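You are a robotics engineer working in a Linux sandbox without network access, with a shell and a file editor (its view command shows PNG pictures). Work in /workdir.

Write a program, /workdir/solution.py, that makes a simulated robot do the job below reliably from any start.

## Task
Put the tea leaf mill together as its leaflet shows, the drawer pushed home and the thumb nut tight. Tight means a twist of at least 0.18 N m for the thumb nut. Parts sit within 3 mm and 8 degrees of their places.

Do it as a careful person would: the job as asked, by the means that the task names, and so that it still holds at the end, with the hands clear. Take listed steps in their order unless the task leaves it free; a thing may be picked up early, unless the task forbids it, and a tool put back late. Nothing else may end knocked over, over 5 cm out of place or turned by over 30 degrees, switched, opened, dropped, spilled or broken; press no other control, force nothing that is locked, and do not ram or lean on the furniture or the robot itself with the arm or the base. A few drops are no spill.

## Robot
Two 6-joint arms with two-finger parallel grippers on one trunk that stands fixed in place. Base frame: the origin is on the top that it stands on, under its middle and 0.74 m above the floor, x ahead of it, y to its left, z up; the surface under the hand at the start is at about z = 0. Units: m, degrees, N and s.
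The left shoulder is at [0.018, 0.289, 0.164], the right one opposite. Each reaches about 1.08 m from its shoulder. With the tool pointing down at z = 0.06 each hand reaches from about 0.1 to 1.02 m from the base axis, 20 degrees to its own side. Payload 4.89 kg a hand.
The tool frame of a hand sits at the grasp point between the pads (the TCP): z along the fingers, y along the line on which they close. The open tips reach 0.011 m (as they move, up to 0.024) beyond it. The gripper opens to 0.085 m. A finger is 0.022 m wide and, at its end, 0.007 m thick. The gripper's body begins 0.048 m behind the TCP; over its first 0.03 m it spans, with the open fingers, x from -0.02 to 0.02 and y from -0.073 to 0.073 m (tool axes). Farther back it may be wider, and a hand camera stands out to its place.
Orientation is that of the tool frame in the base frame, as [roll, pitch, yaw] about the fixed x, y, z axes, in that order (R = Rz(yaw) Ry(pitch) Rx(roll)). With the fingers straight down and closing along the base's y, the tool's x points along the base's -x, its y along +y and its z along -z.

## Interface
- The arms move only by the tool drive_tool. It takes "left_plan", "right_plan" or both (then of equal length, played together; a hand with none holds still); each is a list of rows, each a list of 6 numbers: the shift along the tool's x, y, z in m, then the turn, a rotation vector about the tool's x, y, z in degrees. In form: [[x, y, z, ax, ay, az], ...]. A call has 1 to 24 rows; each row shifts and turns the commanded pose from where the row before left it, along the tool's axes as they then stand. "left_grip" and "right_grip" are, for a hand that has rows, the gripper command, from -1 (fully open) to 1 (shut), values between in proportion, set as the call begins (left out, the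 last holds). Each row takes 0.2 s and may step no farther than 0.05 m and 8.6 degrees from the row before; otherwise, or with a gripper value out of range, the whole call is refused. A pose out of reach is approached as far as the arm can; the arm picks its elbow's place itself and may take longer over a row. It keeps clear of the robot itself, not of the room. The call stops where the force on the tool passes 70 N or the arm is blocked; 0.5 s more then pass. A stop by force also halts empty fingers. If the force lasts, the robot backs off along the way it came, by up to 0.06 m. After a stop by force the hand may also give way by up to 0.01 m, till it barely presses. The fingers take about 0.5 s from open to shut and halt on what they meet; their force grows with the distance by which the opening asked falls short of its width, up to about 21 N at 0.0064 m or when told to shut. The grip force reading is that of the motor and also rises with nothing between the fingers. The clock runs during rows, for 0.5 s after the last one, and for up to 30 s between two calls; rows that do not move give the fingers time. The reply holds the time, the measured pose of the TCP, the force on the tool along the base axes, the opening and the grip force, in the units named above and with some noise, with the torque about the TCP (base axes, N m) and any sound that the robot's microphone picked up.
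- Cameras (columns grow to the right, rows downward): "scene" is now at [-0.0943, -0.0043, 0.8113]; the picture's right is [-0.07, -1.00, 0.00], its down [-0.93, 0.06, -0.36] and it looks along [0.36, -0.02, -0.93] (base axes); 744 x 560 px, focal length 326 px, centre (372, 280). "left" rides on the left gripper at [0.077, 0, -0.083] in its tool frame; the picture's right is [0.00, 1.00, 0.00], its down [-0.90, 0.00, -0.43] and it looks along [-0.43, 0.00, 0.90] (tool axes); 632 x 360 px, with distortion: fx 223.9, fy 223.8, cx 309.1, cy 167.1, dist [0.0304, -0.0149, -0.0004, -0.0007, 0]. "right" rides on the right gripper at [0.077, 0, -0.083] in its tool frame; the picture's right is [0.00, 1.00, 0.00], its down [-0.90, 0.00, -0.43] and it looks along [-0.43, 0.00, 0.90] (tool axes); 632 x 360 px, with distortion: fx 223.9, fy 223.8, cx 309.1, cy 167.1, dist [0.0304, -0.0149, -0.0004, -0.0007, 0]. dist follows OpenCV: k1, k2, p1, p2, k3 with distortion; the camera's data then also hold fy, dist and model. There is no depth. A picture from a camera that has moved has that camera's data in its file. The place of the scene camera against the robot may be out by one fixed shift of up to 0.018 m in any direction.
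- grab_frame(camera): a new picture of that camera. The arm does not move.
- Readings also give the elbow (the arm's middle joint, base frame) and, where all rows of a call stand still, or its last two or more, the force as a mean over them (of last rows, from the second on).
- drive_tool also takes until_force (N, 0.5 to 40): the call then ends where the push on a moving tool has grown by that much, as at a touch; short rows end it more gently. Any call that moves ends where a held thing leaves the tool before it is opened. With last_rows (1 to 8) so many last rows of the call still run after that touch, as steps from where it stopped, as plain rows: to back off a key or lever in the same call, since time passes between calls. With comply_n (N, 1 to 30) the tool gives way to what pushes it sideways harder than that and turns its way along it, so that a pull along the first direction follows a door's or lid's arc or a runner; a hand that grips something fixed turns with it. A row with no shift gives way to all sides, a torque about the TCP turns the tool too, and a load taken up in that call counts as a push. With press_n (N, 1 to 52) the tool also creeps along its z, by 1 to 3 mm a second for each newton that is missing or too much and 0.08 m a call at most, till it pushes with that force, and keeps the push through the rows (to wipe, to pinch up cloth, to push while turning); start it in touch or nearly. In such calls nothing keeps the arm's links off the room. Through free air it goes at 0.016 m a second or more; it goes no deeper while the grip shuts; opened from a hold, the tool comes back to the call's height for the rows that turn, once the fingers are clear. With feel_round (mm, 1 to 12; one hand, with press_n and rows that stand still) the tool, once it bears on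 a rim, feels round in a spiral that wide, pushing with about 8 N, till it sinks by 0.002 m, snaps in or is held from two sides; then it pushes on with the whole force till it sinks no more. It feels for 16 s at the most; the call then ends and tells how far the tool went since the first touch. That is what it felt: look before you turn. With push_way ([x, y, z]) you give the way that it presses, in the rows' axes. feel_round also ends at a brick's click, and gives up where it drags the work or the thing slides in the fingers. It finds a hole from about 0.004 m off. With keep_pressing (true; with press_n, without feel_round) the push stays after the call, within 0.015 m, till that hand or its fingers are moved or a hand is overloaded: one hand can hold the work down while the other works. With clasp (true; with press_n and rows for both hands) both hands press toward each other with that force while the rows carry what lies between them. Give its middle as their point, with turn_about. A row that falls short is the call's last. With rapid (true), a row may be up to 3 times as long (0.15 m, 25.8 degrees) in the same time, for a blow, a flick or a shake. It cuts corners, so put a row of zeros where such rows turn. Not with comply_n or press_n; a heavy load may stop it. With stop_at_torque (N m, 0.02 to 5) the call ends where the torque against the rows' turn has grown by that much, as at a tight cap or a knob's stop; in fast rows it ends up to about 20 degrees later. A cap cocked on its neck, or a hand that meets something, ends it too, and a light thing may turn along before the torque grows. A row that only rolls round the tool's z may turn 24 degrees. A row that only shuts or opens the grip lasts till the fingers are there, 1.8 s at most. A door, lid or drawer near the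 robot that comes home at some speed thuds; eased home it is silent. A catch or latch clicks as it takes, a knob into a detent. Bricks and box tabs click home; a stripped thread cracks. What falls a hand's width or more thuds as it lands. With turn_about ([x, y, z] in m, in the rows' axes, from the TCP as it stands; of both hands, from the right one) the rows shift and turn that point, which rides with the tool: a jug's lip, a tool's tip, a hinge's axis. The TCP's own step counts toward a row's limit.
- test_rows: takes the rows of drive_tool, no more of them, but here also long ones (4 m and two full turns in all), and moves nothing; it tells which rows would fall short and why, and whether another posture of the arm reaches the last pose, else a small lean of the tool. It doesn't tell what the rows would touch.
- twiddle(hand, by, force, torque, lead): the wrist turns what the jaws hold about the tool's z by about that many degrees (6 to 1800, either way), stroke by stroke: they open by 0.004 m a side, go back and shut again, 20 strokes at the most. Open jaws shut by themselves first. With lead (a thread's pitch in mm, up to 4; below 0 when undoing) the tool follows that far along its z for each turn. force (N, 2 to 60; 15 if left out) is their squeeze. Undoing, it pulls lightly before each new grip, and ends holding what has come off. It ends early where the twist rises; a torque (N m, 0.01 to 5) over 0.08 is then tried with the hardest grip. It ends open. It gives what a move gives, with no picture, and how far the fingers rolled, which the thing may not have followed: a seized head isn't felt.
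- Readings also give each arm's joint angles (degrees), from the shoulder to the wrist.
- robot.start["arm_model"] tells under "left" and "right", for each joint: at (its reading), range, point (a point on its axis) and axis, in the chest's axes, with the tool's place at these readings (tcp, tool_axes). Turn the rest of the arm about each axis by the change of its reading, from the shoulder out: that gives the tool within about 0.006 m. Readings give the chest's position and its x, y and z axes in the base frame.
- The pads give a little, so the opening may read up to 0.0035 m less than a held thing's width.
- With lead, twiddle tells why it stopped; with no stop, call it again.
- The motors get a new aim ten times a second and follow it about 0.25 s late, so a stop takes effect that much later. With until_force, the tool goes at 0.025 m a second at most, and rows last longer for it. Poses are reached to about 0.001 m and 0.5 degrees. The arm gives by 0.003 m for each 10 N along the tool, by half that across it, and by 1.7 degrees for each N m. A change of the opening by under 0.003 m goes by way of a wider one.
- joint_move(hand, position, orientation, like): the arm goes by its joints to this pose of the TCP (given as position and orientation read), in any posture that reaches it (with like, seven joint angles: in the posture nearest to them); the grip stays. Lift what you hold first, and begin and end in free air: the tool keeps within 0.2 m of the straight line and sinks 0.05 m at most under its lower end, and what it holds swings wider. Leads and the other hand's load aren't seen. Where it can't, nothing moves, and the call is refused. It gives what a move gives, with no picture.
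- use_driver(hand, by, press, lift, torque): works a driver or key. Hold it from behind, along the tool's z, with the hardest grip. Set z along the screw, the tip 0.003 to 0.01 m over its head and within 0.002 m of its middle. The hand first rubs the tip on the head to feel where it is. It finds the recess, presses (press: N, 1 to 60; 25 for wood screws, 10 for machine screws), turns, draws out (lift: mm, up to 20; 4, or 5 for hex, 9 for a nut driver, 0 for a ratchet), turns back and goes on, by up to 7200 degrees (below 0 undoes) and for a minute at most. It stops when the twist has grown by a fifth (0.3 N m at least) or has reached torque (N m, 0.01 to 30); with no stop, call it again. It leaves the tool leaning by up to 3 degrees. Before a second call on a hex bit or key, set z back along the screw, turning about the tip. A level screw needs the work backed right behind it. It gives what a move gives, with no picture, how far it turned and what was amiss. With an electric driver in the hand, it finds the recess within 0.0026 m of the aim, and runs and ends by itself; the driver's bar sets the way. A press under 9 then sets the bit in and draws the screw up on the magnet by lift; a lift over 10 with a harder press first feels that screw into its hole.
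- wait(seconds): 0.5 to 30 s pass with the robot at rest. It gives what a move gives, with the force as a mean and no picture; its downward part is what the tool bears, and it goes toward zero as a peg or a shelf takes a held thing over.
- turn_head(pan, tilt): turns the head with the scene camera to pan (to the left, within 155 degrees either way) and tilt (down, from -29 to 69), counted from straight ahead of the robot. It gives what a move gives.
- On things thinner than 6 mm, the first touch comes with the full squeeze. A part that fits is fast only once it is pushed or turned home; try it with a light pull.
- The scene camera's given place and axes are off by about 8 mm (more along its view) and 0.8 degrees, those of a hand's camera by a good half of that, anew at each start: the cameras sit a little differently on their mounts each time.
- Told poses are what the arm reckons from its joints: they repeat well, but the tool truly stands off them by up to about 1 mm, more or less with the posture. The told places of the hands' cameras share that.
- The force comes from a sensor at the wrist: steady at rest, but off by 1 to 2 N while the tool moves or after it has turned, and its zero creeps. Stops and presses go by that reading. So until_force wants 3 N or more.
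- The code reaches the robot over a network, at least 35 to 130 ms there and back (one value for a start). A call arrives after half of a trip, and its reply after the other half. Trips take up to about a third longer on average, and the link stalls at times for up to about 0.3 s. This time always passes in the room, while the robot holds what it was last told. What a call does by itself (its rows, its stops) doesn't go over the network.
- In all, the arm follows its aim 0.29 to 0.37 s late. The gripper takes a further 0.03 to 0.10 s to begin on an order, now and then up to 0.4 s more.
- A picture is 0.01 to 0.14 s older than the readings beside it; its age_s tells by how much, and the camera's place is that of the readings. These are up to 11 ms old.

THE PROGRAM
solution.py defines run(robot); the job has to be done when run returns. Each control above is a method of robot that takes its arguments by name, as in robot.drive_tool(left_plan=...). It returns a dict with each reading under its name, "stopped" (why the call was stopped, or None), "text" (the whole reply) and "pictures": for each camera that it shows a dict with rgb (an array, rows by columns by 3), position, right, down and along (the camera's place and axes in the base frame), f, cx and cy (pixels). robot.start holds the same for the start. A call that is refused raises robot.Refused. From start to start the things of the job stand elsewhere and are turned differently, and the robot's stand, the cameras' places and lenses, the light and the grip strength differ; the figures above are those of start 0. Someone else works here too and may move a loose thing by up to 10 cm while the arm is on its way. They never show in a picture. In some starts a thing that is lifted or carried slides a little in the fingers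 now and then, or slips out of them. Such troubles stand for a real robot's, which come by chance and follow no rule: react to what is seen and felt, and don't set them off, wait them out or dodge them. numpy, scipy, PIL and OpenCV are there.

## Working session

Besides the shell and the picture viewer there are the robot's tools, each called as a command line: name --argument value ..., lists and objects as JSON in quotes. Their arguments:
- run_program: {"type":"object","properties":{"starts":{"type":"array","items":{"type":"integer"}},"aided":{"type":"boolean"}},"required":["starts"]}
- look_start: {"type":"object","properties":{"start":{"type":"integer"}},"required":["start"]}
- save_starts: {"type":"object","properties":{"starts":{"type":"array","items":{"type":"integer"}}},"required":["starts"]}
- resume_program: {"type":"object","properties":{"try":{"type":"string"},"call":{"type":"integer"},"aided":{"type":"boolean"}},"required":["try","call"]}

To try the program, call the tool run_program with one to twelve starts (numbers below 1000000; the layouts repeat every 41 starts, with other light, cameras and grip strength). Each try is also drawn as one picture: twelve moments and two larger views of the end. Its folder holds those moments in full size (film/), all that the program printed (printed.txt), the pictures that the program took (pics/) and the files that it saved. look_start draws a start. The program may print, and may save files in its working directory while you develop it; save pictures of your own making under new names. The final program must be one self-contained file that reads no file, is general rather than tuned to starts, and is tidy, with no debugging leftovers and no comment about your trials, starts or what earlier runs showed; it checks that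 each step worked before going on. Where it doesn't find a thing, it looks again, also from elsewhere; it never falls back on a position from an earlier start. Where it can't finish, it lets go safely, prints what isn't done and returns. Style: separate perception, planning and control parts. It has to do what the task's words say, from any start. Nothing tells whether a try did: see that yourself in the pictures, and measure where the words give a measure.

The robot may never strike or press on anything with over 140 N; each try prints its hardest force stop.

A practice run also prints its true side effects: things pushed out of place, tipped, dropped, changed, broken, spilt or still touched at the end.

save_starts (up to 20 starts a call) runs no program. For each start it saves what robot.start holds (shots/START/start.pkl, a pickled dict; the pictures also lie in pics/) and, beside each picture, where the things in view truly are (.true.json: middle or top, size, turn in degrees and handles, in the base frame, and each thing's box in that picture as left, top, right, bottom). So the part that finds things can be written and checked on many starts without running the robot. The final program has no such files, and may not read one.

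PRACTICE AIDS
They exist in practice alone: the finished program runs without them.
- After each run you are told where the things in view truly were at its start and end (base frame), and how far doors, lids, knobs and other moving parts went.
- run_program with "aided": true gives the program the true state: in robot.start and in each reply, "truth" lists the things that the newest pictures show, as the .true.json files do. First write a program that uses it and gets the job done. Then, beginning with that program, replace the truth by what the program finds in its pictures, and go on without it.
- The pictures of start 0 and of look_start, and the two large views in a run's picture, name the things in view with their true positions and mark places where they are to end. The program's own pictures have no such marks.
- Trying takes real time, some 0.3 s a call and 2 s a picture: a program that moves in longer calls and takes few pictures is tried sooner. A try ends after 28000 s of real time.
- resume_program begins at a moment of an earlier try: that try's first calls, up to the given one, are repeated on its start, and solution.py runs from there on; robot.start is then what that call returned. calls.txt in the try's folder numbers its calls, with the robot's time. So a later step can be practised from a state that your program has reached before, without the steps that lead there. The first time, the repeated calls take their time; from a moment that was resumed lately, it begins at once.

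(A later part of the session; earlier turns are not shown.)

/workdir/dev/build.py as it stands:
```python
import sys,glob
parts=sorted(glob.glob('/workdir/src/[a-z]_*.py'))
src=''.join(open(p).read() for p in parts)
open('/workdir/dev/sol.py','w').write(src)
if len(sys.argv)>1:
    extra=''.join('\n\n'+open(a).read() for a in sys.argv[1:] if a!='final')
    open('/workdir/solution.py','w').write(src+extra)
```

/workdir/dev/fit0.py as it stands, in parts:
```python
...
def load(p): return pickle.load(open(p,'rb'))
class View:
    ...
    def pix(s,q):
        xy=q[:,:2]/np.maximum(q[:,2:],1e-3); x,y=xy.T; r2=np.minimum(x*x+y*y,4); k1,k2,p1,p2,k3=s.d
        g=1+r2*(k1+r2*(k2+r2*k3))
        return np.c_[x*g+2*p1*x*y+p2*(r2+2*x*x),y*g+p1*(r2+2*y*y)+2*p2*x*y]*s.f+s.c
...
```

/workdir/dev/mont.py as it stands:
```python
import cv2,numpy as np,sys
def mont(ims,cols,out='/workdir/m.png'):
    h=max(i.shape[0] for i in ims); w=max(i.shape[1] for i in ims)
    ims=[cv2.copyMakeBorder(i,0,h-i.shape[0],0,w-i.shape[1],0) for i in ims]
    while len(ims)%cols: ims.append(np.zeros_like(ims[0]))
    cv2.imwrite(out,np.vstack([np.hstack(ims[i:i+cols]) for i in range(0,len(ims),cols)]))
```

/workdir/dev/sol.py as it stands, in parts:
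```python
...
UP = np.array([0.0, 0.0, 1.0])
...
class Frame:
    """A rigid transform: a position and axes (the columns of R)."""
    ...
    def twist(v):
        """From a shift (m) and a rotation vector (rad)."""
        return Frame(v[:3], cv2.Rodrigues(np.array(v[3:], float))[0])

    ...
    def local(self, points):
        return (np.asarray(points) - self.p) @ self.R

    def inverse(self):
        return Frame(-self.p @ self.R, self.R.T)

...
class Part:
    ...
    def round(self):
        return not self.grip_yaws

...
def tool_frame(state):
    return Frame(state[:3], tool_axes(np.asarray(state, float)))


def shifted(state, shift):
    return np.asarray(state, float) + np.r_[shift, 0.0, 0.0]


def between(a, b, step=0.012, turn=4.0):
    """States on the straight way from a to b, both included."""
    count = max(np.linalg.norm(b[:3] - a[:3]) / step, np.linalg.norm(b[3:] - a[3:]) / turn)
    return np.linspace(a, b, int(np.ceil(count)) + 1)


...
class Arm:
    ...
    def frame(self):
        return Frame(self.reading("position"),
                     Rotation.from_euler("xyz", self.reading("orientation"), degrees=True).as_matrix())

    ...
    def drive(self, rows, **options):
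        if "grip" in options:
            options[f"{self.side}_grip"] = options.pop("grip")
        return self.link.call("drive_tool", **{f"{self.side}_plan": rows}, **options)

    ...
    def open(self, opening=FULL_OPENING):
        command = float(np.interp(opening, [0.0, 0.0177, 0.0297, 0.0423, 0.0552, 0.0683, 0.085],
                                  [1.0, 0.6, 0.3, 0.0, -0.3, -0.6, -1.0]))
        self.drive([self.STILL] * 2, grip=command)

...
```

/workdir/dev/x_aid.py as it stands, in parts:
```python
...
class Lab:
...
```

run_program --starts '[16,17]' --aided true

```text
start 16: the program ran to its end; ended at 56 s after 49 calls; force stops 0; side effects: none; picture: runs/012_start16/film.png
truly, at the start (base frame, m): leaf mill base middle [0.384, -0.098, 0.085], turned 97.0 degrees; powder drawer middle [0.136, -0.179, 0.017], turned 8.0 degrees; burr cone middle [0.31, 0.201, 0.013], turned 96.0 degrees; burr ring middle [0.218, 0.01, 0.01], turned -3.0 degrees; copper hopper middle [0.27, -0.347, 0.025], turned -70.0 degrees; hopper lid middle [0.358, -0.268, 0.011], turned -174.0 degrees; mill crank middle [0.324, 0.118, 0.018], turned -23.0 degrees; thumb nut middle [0.266, -0.081, 0.008], turned -57.0 degrees; leaflet middle [0.603, -0.089, 0.133], turned -84.0 degrees
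truly, at the end (base frame, m): leaf mill base middle [0.385, -0.105, 0.085], turned -172.0 degrees; powder drawer middle [0.382, -0.085, 0.031], turned -172.0 degrees; burr cone middle [0.31, 0.201, 0.013], turned 96.0 degrees; burr ring middle [0.218, 0.01, 0.01], turned -3.0 degrees; copper hopper middle [0.27, -0.347, 0.025], turned -70.0 degrees; hopper lid middle [0.358, -0.268, 0.011], turned -174.0 degrees; mill crank middle [0.324, 0.118, 0.018], turned -23.0 degrees; thumb nut middle [0.266, -0.081, 0.008], turned -57.0 degrees; leaflet middle [0.603, -0.089, 0.133], turned -84.0 degrees
wer [ 135.5 -169.6   77. ] 8.0 0 in mill [256.   36.3  77. ] -180
gap [-0.00933528  0.01241876 -0.04122182] [  0.36632502   0.02776404   0.04223846 -82.           0.        ]
   TRUE powder drawer [369.5   1.6 121. ] -172.0 1 in mill [   0.5 -100.7  121. ] 0
   TRUE powder drawer [369.5   0.6  11. ] -172.0 2 in mill [  0.7 -99.7  11. ] 0
   TRUE leaf mill base [384. -98.   0.] -172.0 0 in mill [0. 0. 0.] 0
   in t 43.2 [372.3 -20.4  53.2 -82.2   0.4] F [0.7, -0.8, 0.9] M [-0.03, 0.07, 0.04] 0.0563 30.6 stopped in row 11 (right hand): the force on the tool changed by as much as was asked; the commanded pose now lies on the row's line, as far along as the tool got {'stopped in row 11 (right hand)': "the force on the tool changed by as much as was asked; the commanded pose now lies on the row's line, as far along as the tool got"}
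   TRUE powder drawer [376.5 -47.4  12. ] -172.0 2 in mill [  0.4 -51.2  12. ] 0
   TRUE leaf mill base [384. -98.   0.] -172.0 0 in mill [0. 0. 0.] 0
   TRUE powder drawer [376.5 -47.4  14. ] -172.0 0 in mill [  0.4 -51.2  14. ] 0
   TRUE powder drawer [376.5 -47.4  14. ] -172.0 0 in mill [  0.4 -51.2  14. ] 0
   push t 50.4 [372.5 -17.2  42.3 -82.2  -0.3] F [0.2, 0.4, 0.5] M [-0.05, 0.03, 0.0] 0.0 22.7 stopped in row 12 (right hand): the force on the tool changed by as much as was asked; the commanded pose now lies on the row's line, as far along as the tool got {'stopped in row 12 (right hand)': "the force on the tool changed by as much as was asked; the commanded pose now lies on the row's line, as far along as the tool got"}
[  0.1 -81.6  42.3]
   TRUE powder drawer [382.5 -92.4  14. ] -172.0 0 in mill [ 1.2 -9.9 14. ] 0
   TRUE leaf mill base [ 385. -102.    0.] -172.0 0 in mill [0. 0. 0.] 0
   push t 51.7 [372.9 -21.   42.3 -82.1  -0.4] F [-0.2, -0.4, 0.0] M [0.07, -0.03, 0.0] 0.0 22.5 stopped in row 3 (right hand): the force on the tool changed by as much as was asked; the commanded pose now lies on the row's line, as far along as the tool got {'stopped in row 3 (right hand)': "the force on the tool changed by as much as was asked; the commanded pose now lies on the row's line, as far along as the tool got"}
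[  0.7 -81.9  42.3]
   TRUE powder drawer [383.5 -95.4  14. ] -172.0 0 in mill [ 0.2 -9.7 14. ] 0
   TRUE leaf mill base [ 385. -105.    0.] -172.0 0 in mill [0. 0. 0.] 0
   TRUE powder drawer [383.5 -95.4  14. ] -172.0 0 in mill [ 0.2 -9.7 14. ] 0
   TRUE leaf mill base [ 385. -105.    0.] -172.0 0 in mill [0. 0. 0.] 0

start 17: the program ran to its end; ended at 54 s after 51 calls; force stops 0; side effects: none; picture: runs/012_start17/film.png
truly, at the start (base frame, m): leaf mill base middle [0.203, -0.055, 0.085], turned 56.0 degrees; powder drawer middle [0.253, 0.126, 0.017], turned 37.0 degrees; burr cone middle [0.398, 0.169, 0.013], turned 59.0 degrees; burr ring middle [0.271, 0.275, 0.01], turned 56.0 degrees; copper hopper middle [0.392, 0.01, 0.025], turned -179.0 degrees; hopper lid middle [0.403, -0.369, 0.011], turned -26.0 degrees; mill crank middle [0.338, -0.204, 0.018], turned 31.0 degrees; thumb nut middle [0.316, -0.355, 0.008], turned 52.0 degrees; leaflet middle [0.55, -0.075, 0.133], turned -92.0 degrees
truly, at the end (base frame, m): leaf mill base middle [0.202, -0.052, 0.085], turned 30.0 degrees; powder drawer middle [0.258, -0.148, 0.022], turned 30.0 degrees; burr cone middle [0.398, 0.169, 0.013], turned 59.0 degrees; burr ring middle [0.271, 0.275, 0.01], turned 56.0 degrees; copper hopper middle [0.392, 0.01, 0.025], turned -179.0 degrees; hopper lid middle [0.403, -0.369, 0.011], turned -26.0 degrees; mill crank middle [0.338, -0.204, 0.018], turned 31.0 degrees; thumb nut middle [0.316, -0.355, 0.008], turned 52.0 degrees; leaflet middle [0.55, -0.075, 0.133], turned -92.0 degrees
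 37.0 0 in mill [131.3 144.   89. ] 7
gap [-0.00184348  0.02281913 -0.05184348] [  0.26993134  -0.16919643   0.04506828 -60.         -32.        ]
   TRUE powder drawer [ 253.8 -140.9  132. ] 30.0 2 in mill [  0.1 -99.3 132. ] 0
   TRUE powder drawer [ 253.8 -140.9   12. ] 30.0 2 in mill [  0.1 -99.3  12. ] 0
   TRUE leaf mill base [204. -55.   0.] 30.0 0 in mill [0. 0. 0.] 0
   in t 43.6 [ 266.3 -162.8   45.2  -60.   -32.1] F [-0.1, -0.1, -0.2] M [-0.02, -0.01, 0.0] 0.0564 25.3 stopped in row 4 (right hand): the force on the tool changed by as much as was asked; the commanded pose now lies on the row's line, as far along as the tool got {'stopped in row 4 (right hand)': "the force on the tool changed by as much as was asked; the commanded pose now lies on the row's line, as far along as the tool got"}
   TRUE powder drawer [ 249.8 -134.9   12. ] 30.0 2 in mill [ -0.5 -94.3  12. ] 0
   TRUE leaf mill base [203. -53.   0.] 30.0 0 in mill [0. 0. 0.] 0
   TRUE powder drawer [ 251.8 -137.9   -3. ] 30.0 10 in mill [ -0.2 -97.9  -3. ] 0
   TRUE powder drawer [ 251.8 -136.9   -3. ] 30.0 10 in mill [  0.3 -97.   -3. ] 0
   push t 48.9 [ 271.7 -171.2   45.6  -60.   -32. ] F [-0.8, 0.8, 1.2] M [-0.09, -0.07, 0.0] 0.0564 26.2 stopped in row 3 (right hand): the force on the tool changed by as much as was asked; the commanded pose now lies on the row's line, as far along as the tool got {'stopped in row 3 (right hand)': "the force on the tool changed by as much as was asked; the commanded pose now lies on the row's line, as far along as the tool got"}
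[   0.4 -136.7   45.6]
   TRUE powder drawer [ 248.8 -131.9   -4. ] 30.0 11 in mill [  0.2 -91.2  -4. ] 0
   TRUE leaf mill base [203. -53.   0.] 30.0 0 in mill [0. 0. 0.] 0
   push t 50.4 [ 267.7 -164.4   46.   -59.9  -32. ] F [0.3, -0.6, -0.2] M [0.09, 0.02, 0.0] 0.0564 26.0 stopped in row 4 (right hand): the force on the tool changed by as much as was asked; the commanded pose now lies on the row's line, as far along as the tool got {'stopped in row 4 (right hand)': "the force on the tool changed by as much as was asked; the commanded pose now lies on the row's line, as far along as the tool got"}
[   0.3 -128.8   46. ]
   TRUE powder drawer [ 244.8 -124.9   -4. ] 30.0 12 in mill [  0.6 -84.5  -4. ] 0
   TRUE leaf mill base [202. -52.   0.] 30.0 0 in mill [0. 0. 0.] 0
   TRUE powder drawer [ 252.8 -138.9   -3. ] 30.0 9 in mill [   0.5 -100.6   -3. ] 0
   TRUE leaf mill base [202. -52.   0.] 30.0 0 in mill [0. 0. 0.] 0
```

```bash
cd /workdir && python3 - <<'E'
import sys; sys.path.insert(0,'dev')
from fit0 import *
ims=[]
for f in ['012_start16/drawer_front','012_start16/drawer_push5','012_start16/drawer_done','012_start17/drawer_front','012_start17/drawer_held','010_start25/cone_over']:
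    v=View(load('runs/%s.pkl'%f)['pic']); ims.append((255*(v.rgb[...,::-1]/255.)**.7).astype(np.uint8))
mont(ims,2)
E
```

```text
(no output)
```

View /workdir/m.png

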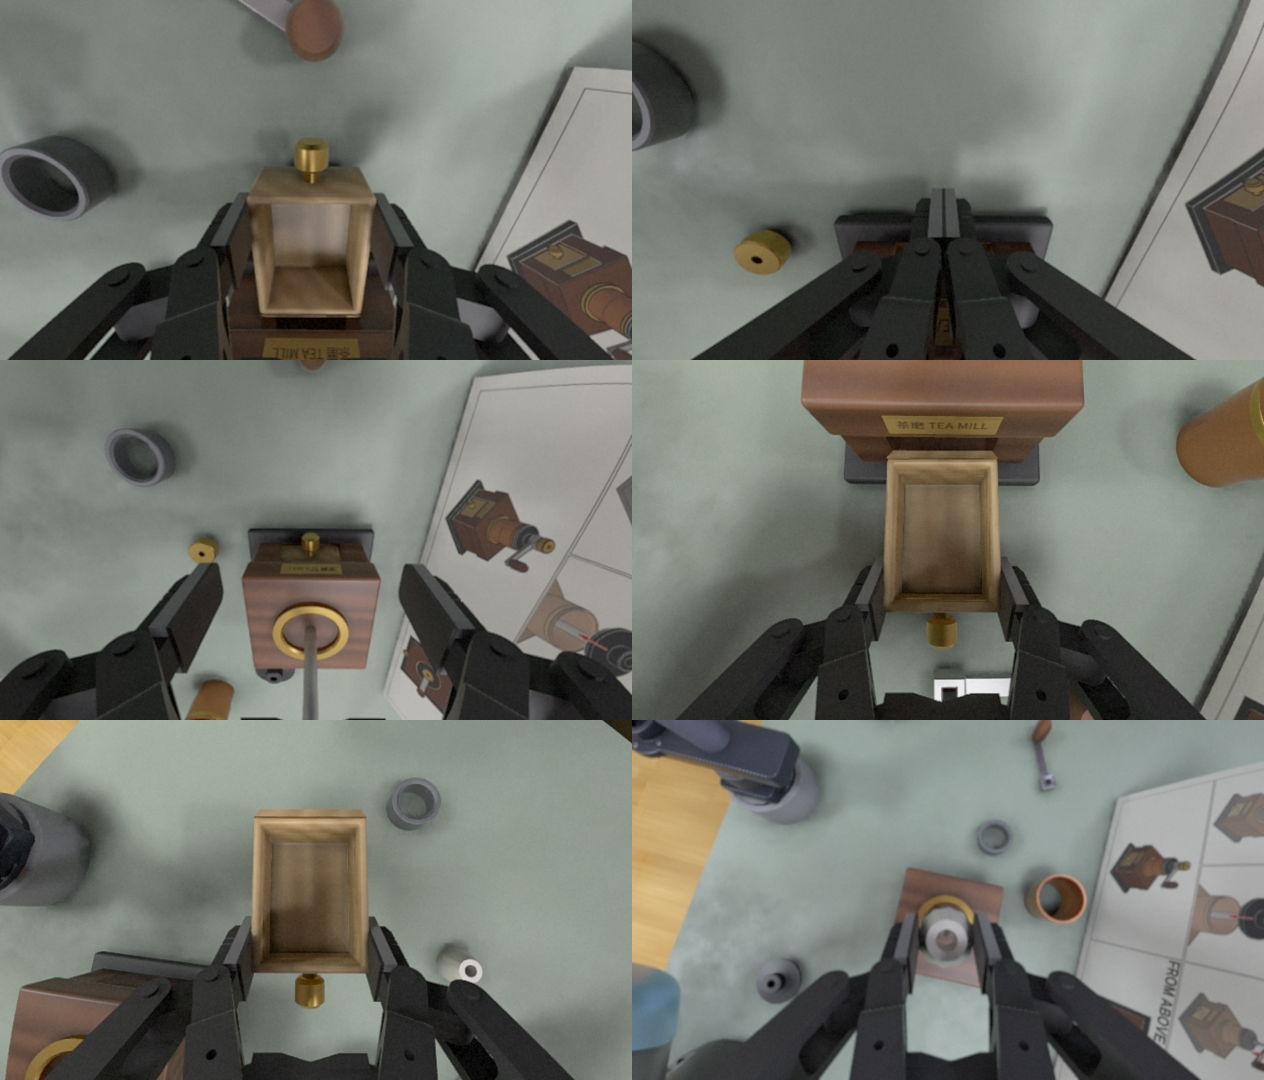

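```bash
cd /workdir && cat > dev/x_e3.py <<'E'
def run(robot):
    np.set_printoptions(suppress=True,precision=2,linewidth=200)
    L=Lab(robot); a=L.arms['right']; l=L.arms['left']
    L.go(l,[0.5,0.32,0.45,0,0])
    C=[a.frame]; cur=[a.state]
    def go(states,**k):
        F=[C[0]]+[tool_frame(s) for s in states]; st=[p.inverse()*q for p,q in zip(F,F[1:])]
        a.drive([[*map(float,s.p),*map(float,Rotation.from_matrix(s.R).as_rotvec(degrees=True))] for s in st],**k); C[0]=F[-1]; cur[0]=np.array(states[-1])
        return err()
    def err():
        m=a.frame; return np.r_[(m.p-C[0].p)*1000,Rotation.from_matrix(m.R@C[0].R.T).as_rotvec(degrees=True)]
    rng=np.random.default_rng(0); out={}
    for i in range(7):
        g=np.array([rng.uniform(.22,.33),rng.uniform(-.15,.1),0.32,rng.uniform(20,120),rng.choice([0,-32])])
        rec=lambda k,e: out.setdefault(k,[]).append(e)
        rec('long',go(between(cur[0],g,0.04,8)[1:])); rec('still',go([g,g]))
        for d in (0.001,0.002,0.004,0.008):
            g=shifted(g,[*rng.normal(0,0.0005,2),-d]); rec('step%g'%d,go([g]))
        S=between(g,shifted(g,-UP*0.03),0.005)[1:]; rec('feel',go(S,until_force=10)); g=S[-1]; rec('feel still',go([g,g]))
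        S=between(g,shifted(g,-UP*0.012),0.002)[1:]; rec('slow',go(S)); g=S[-1]
        g2=shifted(g,[0.0005,0,0]); rec('updown',go([shifted(g2,UP*0.004),g2]))
        rec('turn',go([g2+[0,0,0,2,2],g2]))
    for k,v in out.items():
        v=np.array(v); print('%-11s'%k,'mean',v.mean(0),'sd',v.std(0),'max',np.abs(v).max(0))
    pickle.dump(out,open('err.pkl','wb'))
E
python3 dev/build.py dev/x_aid.py dev/x_e3.py
```

```text
(no output)
```

run_program --starts '[17]' --aided true

```text
start 17: the program ran to its end; ended at 101 s after 78 calls; force stops 0; side effects: none; picture: runs/013_start17/film.png
truly, at the start (base frame, m): leaf mill base middle [0.203, -0.055, 0.085], turned 56.0 degrees; powder drawer middle [0.253, 0.126, 0.017], turned 37.0 degrees; burr cone middle [0.398, 0.169, 0.013], turned 59.0 degrees; burr ring middle [0.271, 0.275, 0.01], turned 56.0 degrees; copper hopper middle [0.392, 0.01, 0.025], turned -179.0 degrees; hopper lid middle [0.403, -0.369, 0.011], turned -26.0 degrees; mill crank middle [0.338, -0.204, 0.018], turned 31.0 degrees; thumb nut middle [0.316, -0.355, 0.008], turned 52.0 degrees; leaflet middle [0.55, -0.075, 0.133], turned -92.0 degrees
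truly, at the end (base frame, m): leaf mill base middle [0.203, -0.055, 0.085], turned 56.0 degrees; powder drawer middle [0.253, 0.126, 0.017], turned 37.0 degrees; burr cone middle [0.398, 0.169, 0.013], turned 59.0 degrees; burr ring middle [0.271, 0.275, 0.01], turned 56.0 degrees; copper hopper middle [0.392, 0.01, 0.025], turned -179.0 degrees; hopper lid middle [0.403, -0.369, 0.011], turned -26.0 degrees; mill crank middle [0.338, -0.204, 0.018], turned 31.0 degrees; thumb nut middle [0.316, -0.355, 0.008], turned 52.0 degrees; leaflet middle [0.55, -0.075, 0.133], turned -92.0 degrees
long        mean [ 0.19 -0.3   0.19  0.06 -0.14 -0.04] sd [0.17 0.59 0.25 0.15 0.09 0.13] max [0.51 1.1  0.5  0.39 0.27 0.22]
still       mean [ 0.15 -0.45  0.27  0.05 -0.12 -0.03] sd [0.23 0.47 0.19 0.1  0.09 0.15] max [0.41 1.08 0.6  0.22 0.27 0.32]
step0.001   mean [ 0.22 -0.52  0.17  0.05 -0.12 -0.02] sd [0.32 0.48 0.21 0.1  0.09 0.14] max [0.73 1.19 0.5  0.22 0.27 0.32]
step0.002   mean [ 0.3  -0.5   0.14  0.05 -0.12 -0.03] sd [0.28 0.27 0.21 0.1  0.09 0.15] max [0.86 0.94 0.5  0.22 0.27 0.32]
step0.004   mean [ 0.09 -0.41  0.2   0.05 -0.12 -0.03] sd [0.46 0.31 0.36 0.1  0.09 0.15] max [0.98 0.73 1.   0.22 0.27 0.32]
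step0.008   mean [ 0.26 -0.51  0.41  0.05 -0.09 -0.04] sd [0.36 0.49 0.23 0.11 0.07 0.14] max [0.8  1.18 0.8  0.22 0.19 0.32]
feel        mean [ 0.32 -0.59  0.31  0.05 -0.11 -0.04] sd [0.39 0.29 0.41 0.12 0.09 0.15] max [0.97 1.08 0.8  0.22 0.27 0.32]
feel still  mean [ 0.4  -0.56  0.5   0.05 -0.12 -0.03] sd [0.32 0.32 0.41 0.1  0.09 0.15] max [0.97 1.18 1.   0.22 0.27 0.32]
slow        mean [ 0.42 -0.52  0.37  0.06 -0.11 -0.04] sd [0.33 0.24 0.29 0.1  0.09 0.15] max [0.97 0.98 0.8  0.22 0.27 0.32]
updown      mean [ 0.06 -0.58  0.29  0.06 -0.11 -0.04] sd [0.34 0.31 0.24 0.1  0.09 0.15] max [0.57 1.   0.6  0.22 0.27 0.32]
turn        mean [ 0.36 -0.51  0.44  0.03 -0.09  0.  ] sd [0.32 0.43 0.32 0.13 0.06 0.16] max [0.81 1.15 0.9  0.24 0.2  0.2 ]
```

```bash
cd /workdir && python3 - <<'E'
import pickle,numpy as np
np.set_printoptions(suppress=True,precision=2,linewidth=200)
o=pickle.load(open('runs/013_start17/err.pkl','rb'))
for i in range(4):
    for k in o: print(i,'%-11s'%k,o[k][i])
E
```

```text
0 long        [ 0.03  0.05  0.3   0.08 -0.18  0.1 ]
0 still       [ 0.03 -0.05  0.2   0.22 -0.01  0.1 ]
0 step0.001   [ 0.   -0.33  0.2   0.22 -0.01  0.1 ]
0 step0.002   [ 0.45 -0.4   0.    0.22 -0.01  0.1 ]
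0 step0.004   [-0.4  -0.37  0.    0.22 -0.01  0.1 ]
0 step0.008   [ 0.21  0.01  0.2   0.22 -0.01  0.1 ]
0 feel        [ 0.11 -0.29  0.4   0.22 -0.01  0.1 ]
0 feel still  [ 0.21 -0.19  0.6   0.22 -0.01  0.1 ]
0 slow        [ 0.11 -0.19  0.5   0.22 -0.01  0.1 ]
0 updown      [-0.29 -0.19  0.3   0.22 -0.01  0.1 ]
0 turn        [-0.09 -0.09  0.2  -0.09 -0.04 -0.1 ]
1 long        [-0.01 -0.7  -0.2   0.11 -0.19  0.03]
1 still       [-0.31 -0.5   0.2   0.11 -0.19  0.03]
1 step0.001   [ 0.15 -0.02  0.3   0.11 -0.19  0.03]
1 step0.002   [ 0.21 -0.13  0.1   0.11 -0.19  0.03]
1 step0.004   [-0.41 -0.27 -0.2   0.11 -0.19  0.03]
1 step0.008   [-0.09 -0.63  0.2   0.11 -0.19  0.03]
1 feel        [ 0.21 -0.53 -0.3   0.11 -0.19  0.03]
1 feel still  [ 0.31 -0.43 -0.1   0.11 -0.19  0.03]
1 slow        [ 0.11 -0.53 -0.2   0.11 -0.19  0.03]
1 updown      [-0.39 -0.53  0.    0.11 -0.19  0.03]
1 turn        [ 0.51 -0.13  0.1   0.01 -0.2   0.13]
2 long        [ 0.31  0.35 -0.1  -0.   -0.    0.13]
2 still       [ 0.41 -0.05  0.   -0.05 -0.09  0.13]
2 step0.001   [-0.13 -0.62 -0.2  -0.05 -0.09  0.13]
2 step0.002   [-0.04 -0.21 -0.2  -0.05 -0.09  0.13]
2 step0.004   [-0.24  0.17  0.3  -0.05 -0.09  0.13]
2 step0.008   [-0.21  0.16  0.6  -0.05 -0.09  0.13]
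2 feel        [ 0.29 -0.44 -0.3  -0.14 -0.03  0.13]
2 feel still  [ 0.29 -0.44 -0.1  -0.05 -0.09  0.13]
2 slow        [ 0.29 -0.24  0.3  -0.05 -0.09  0.13]
2 updown      [-0.11 -0.14  0.1  -0.05 -0.09  0.13]
2 turn        [-0.11 -0.04  0.   -0.14 -0.03  0.03]
3 long        [ 0.07  0.34  0.1  -0.01 -0.27 -0.09]
3 still       [ 0.17  0.24  0.2  -0.01 -0.27 -0.19]
3 step0.001   [ 0.68  0.19  0.2  -0.01 -0.27 -0.09]
3 step0.002   [ 0.01 -0.56  0.1  -0.01 -0.27 -0.19]
3 step0.004   [ 0.14 -0.25  0.2  -0.01 -0.27 -0.19]
3 step0.008   [ 0.01 -0.4   0.3  -0.04 -0.19 -0.14]
3 feel        [ 0.11 -0.2   0.8  -0.01 -0.27 -0.19]
3 feel still  [ 0.01 -0.3   1.   -0.01 -0.27 -0.19]
3 slow        [ 0.31 -0.5   0.3  -0.01 -0.27 -0.19]
3 updown      [ 0.41 -1.    0.   -0.01 -0.27 -0.19]
3 turn        [ 0.81 -0.8   0.6   0.24 -0.1   0.16]
```

```bash
cd /workdir && python3 - <<'E'
import sys; sys.path.insert(0,'dev')
from fit0 import *
def finger_pieces(opening,tip):
    half=opening/2; P=[]
    for s in(-1,1):
        P.append([(x,s*(half+y),tip-z) for x in(-.0115,.0115) for y in(0,.008) for z in(0,.038)])
        P.append([(x,s*(half+y),tip-z) for x in(-.014,.014) for y,z in((.004,.018),(.012,.018),(0.0,.04),(-.004,.056),(.022,.05))])
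        P.append([(x,s*y,z) for x in(-.02,.02) for y,z in((half+0.0,tip-.045),(half+.022,tip-.046),(.05+.27*opening,-.075),(.012,-.06),(.02,-.09))])
    P.append([(x,y,z) for x in(-.032,.032) for y in(-.04,.04) for z in(-.052,-.1)])
    return [np.array(p) for p in P]
ims=[]
for f in ['006_start0/grip-10','006_start0/grip0','006_start0/grip10','010_start25/_nut_over']:
    d=load('runs/%s.pkl'%f); v=View(d['pic'])
    if '006' in f: v.frame=v.told*Frame.twist(load('dev/mill_fit.pkl')[1])
    r=d['last']; T=Frame(r['right_position'],Rotation.from_euler('xyz',r['right_orientation'],degrees=True).as_matrix()); op=r['right_opening']
    tip=float(np.interp(op,[0.0, 0.018, 0.030, 0.042, 0.055, 0.068, 0.085],[0.0240, 0.0242, 0.0235, 0.0222, 0.0200, 0.0166, 0.0109]))
    im=(255*(v.rgb[...,::-1]/255.)**.5).astype(np.uint8).copy()
    for p in finger_pieces(op,tip):
        q=v.frame.local(T(p)); q[:,2]=np.maximum(q[:,2],0.012)
        cv2.polylines(im,[cv2.convexHull(v.pix(q).round().astype(np.int32))],True,(0,255,255),1)
    ims.append(im[150:])
mont(ims,2)
E
```

```text
Traceback (most recent call last):
  File "<stdin>", line 13, in <module>
  File "/workdir/dev/fit0.py", line 5, in load
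    def load(p): return pickle.load(open(p,'rb'))
                                    ~~~~^^^^^^^^
FileNotFoundError: [Errno 2] No such file or directory: 'runs/010_start25/_nut_over.pkl'
```

View /workdir/m.png

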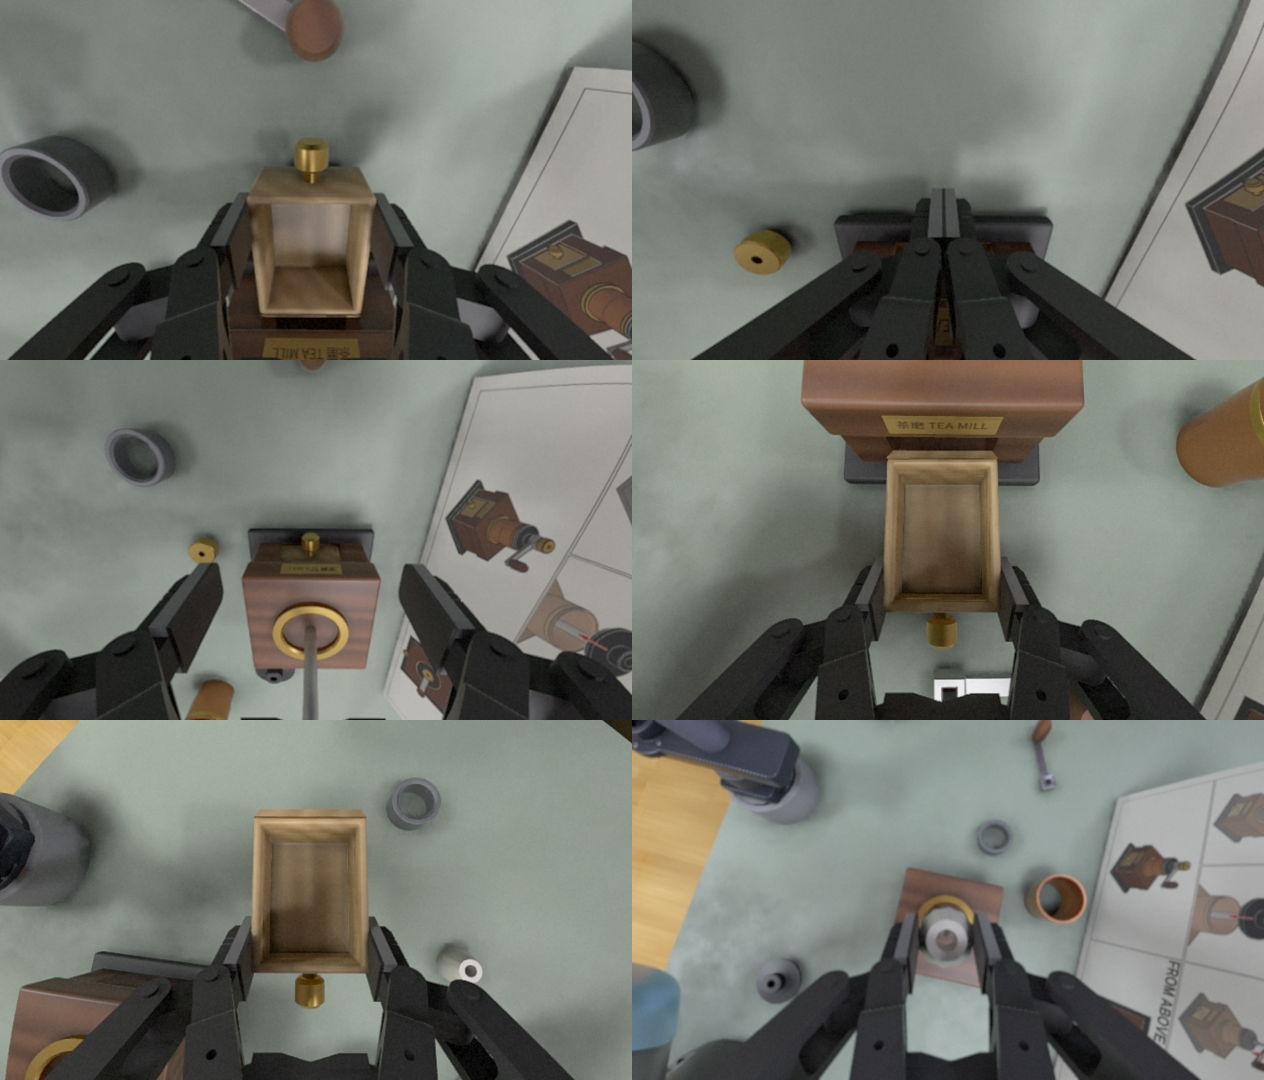

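```bash
cd /workdir && cat > dev/fingers.py <<'E'
from fit0 import *
def finger_pieces(opening,tip):
    half=opening/2; P=[]
    for s in(-1,1):
        P.append([(x,s*(half+y),tip-z) for x in(-.0115,.0115) for y in(0,.008) for z in(0,.038)])
        P.append([(x,s*(half+y),tip-z) for x in(-.014,.014) for y,z in((.004,.018),(.012,.018),(0.0,.04),(-.004,.056),(.022,.05))])
        P.append([(x,s*y,z) for x in(-.02,.02) for y,z in((half+0.0,tip-.045),(half+.022,tip-.046),(.05+.27*opening,-.075),(.012,-.06),(.02,-.09))])
    P.append([(x,y,z) for x in(-.032,.032) for y in(-.04,.04) for z in(-.052,-.1)])
    return [np.array(p) for p in P]
ims=[]
for f in ['006_start0/grip-10','006_start0/grip-3','006_start0/grip3','006_start0/grip10']:
    d=load('runs/%s.pkl'%f); v=View(d['pic'])
    if '006' in f: v.frame=v.told*Frame.twist(load('dev/mill_fit.pkl')[1])
    r=d['last']; T=Frame(r['right_position'],Rotation.from_euler('xyz',r['right_orientation'],degrees=True).as_matrix()); op=r['right_opening']
    tip=float(np.interp(op,[0.0, 0.018, 0.030, 0.042, 0.055, 0.068, 0.085],[0.0240, 0.0242, 0.0235, 0.0222, 0.0200, 0.0166, 0.0109]))
    im=(255*(v.rgb[...,::-1]/255.)**.5).astype(np.uint8).copy()
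    for p in finger_pieces(op,tip):
        q=v.frame.local(T(p)); q[:,2]=np.maximum(q[:,2],0.012)
        cv2.polylines(im,[cv2.convexHull(v.pix(q).round().astype(np.int32))],True,(0,255,255),1)
    ims.append(im[170:])
mont(ims,2)
E
rm m.png; python3 dev/fingers.py
```

```text
(no output)
```

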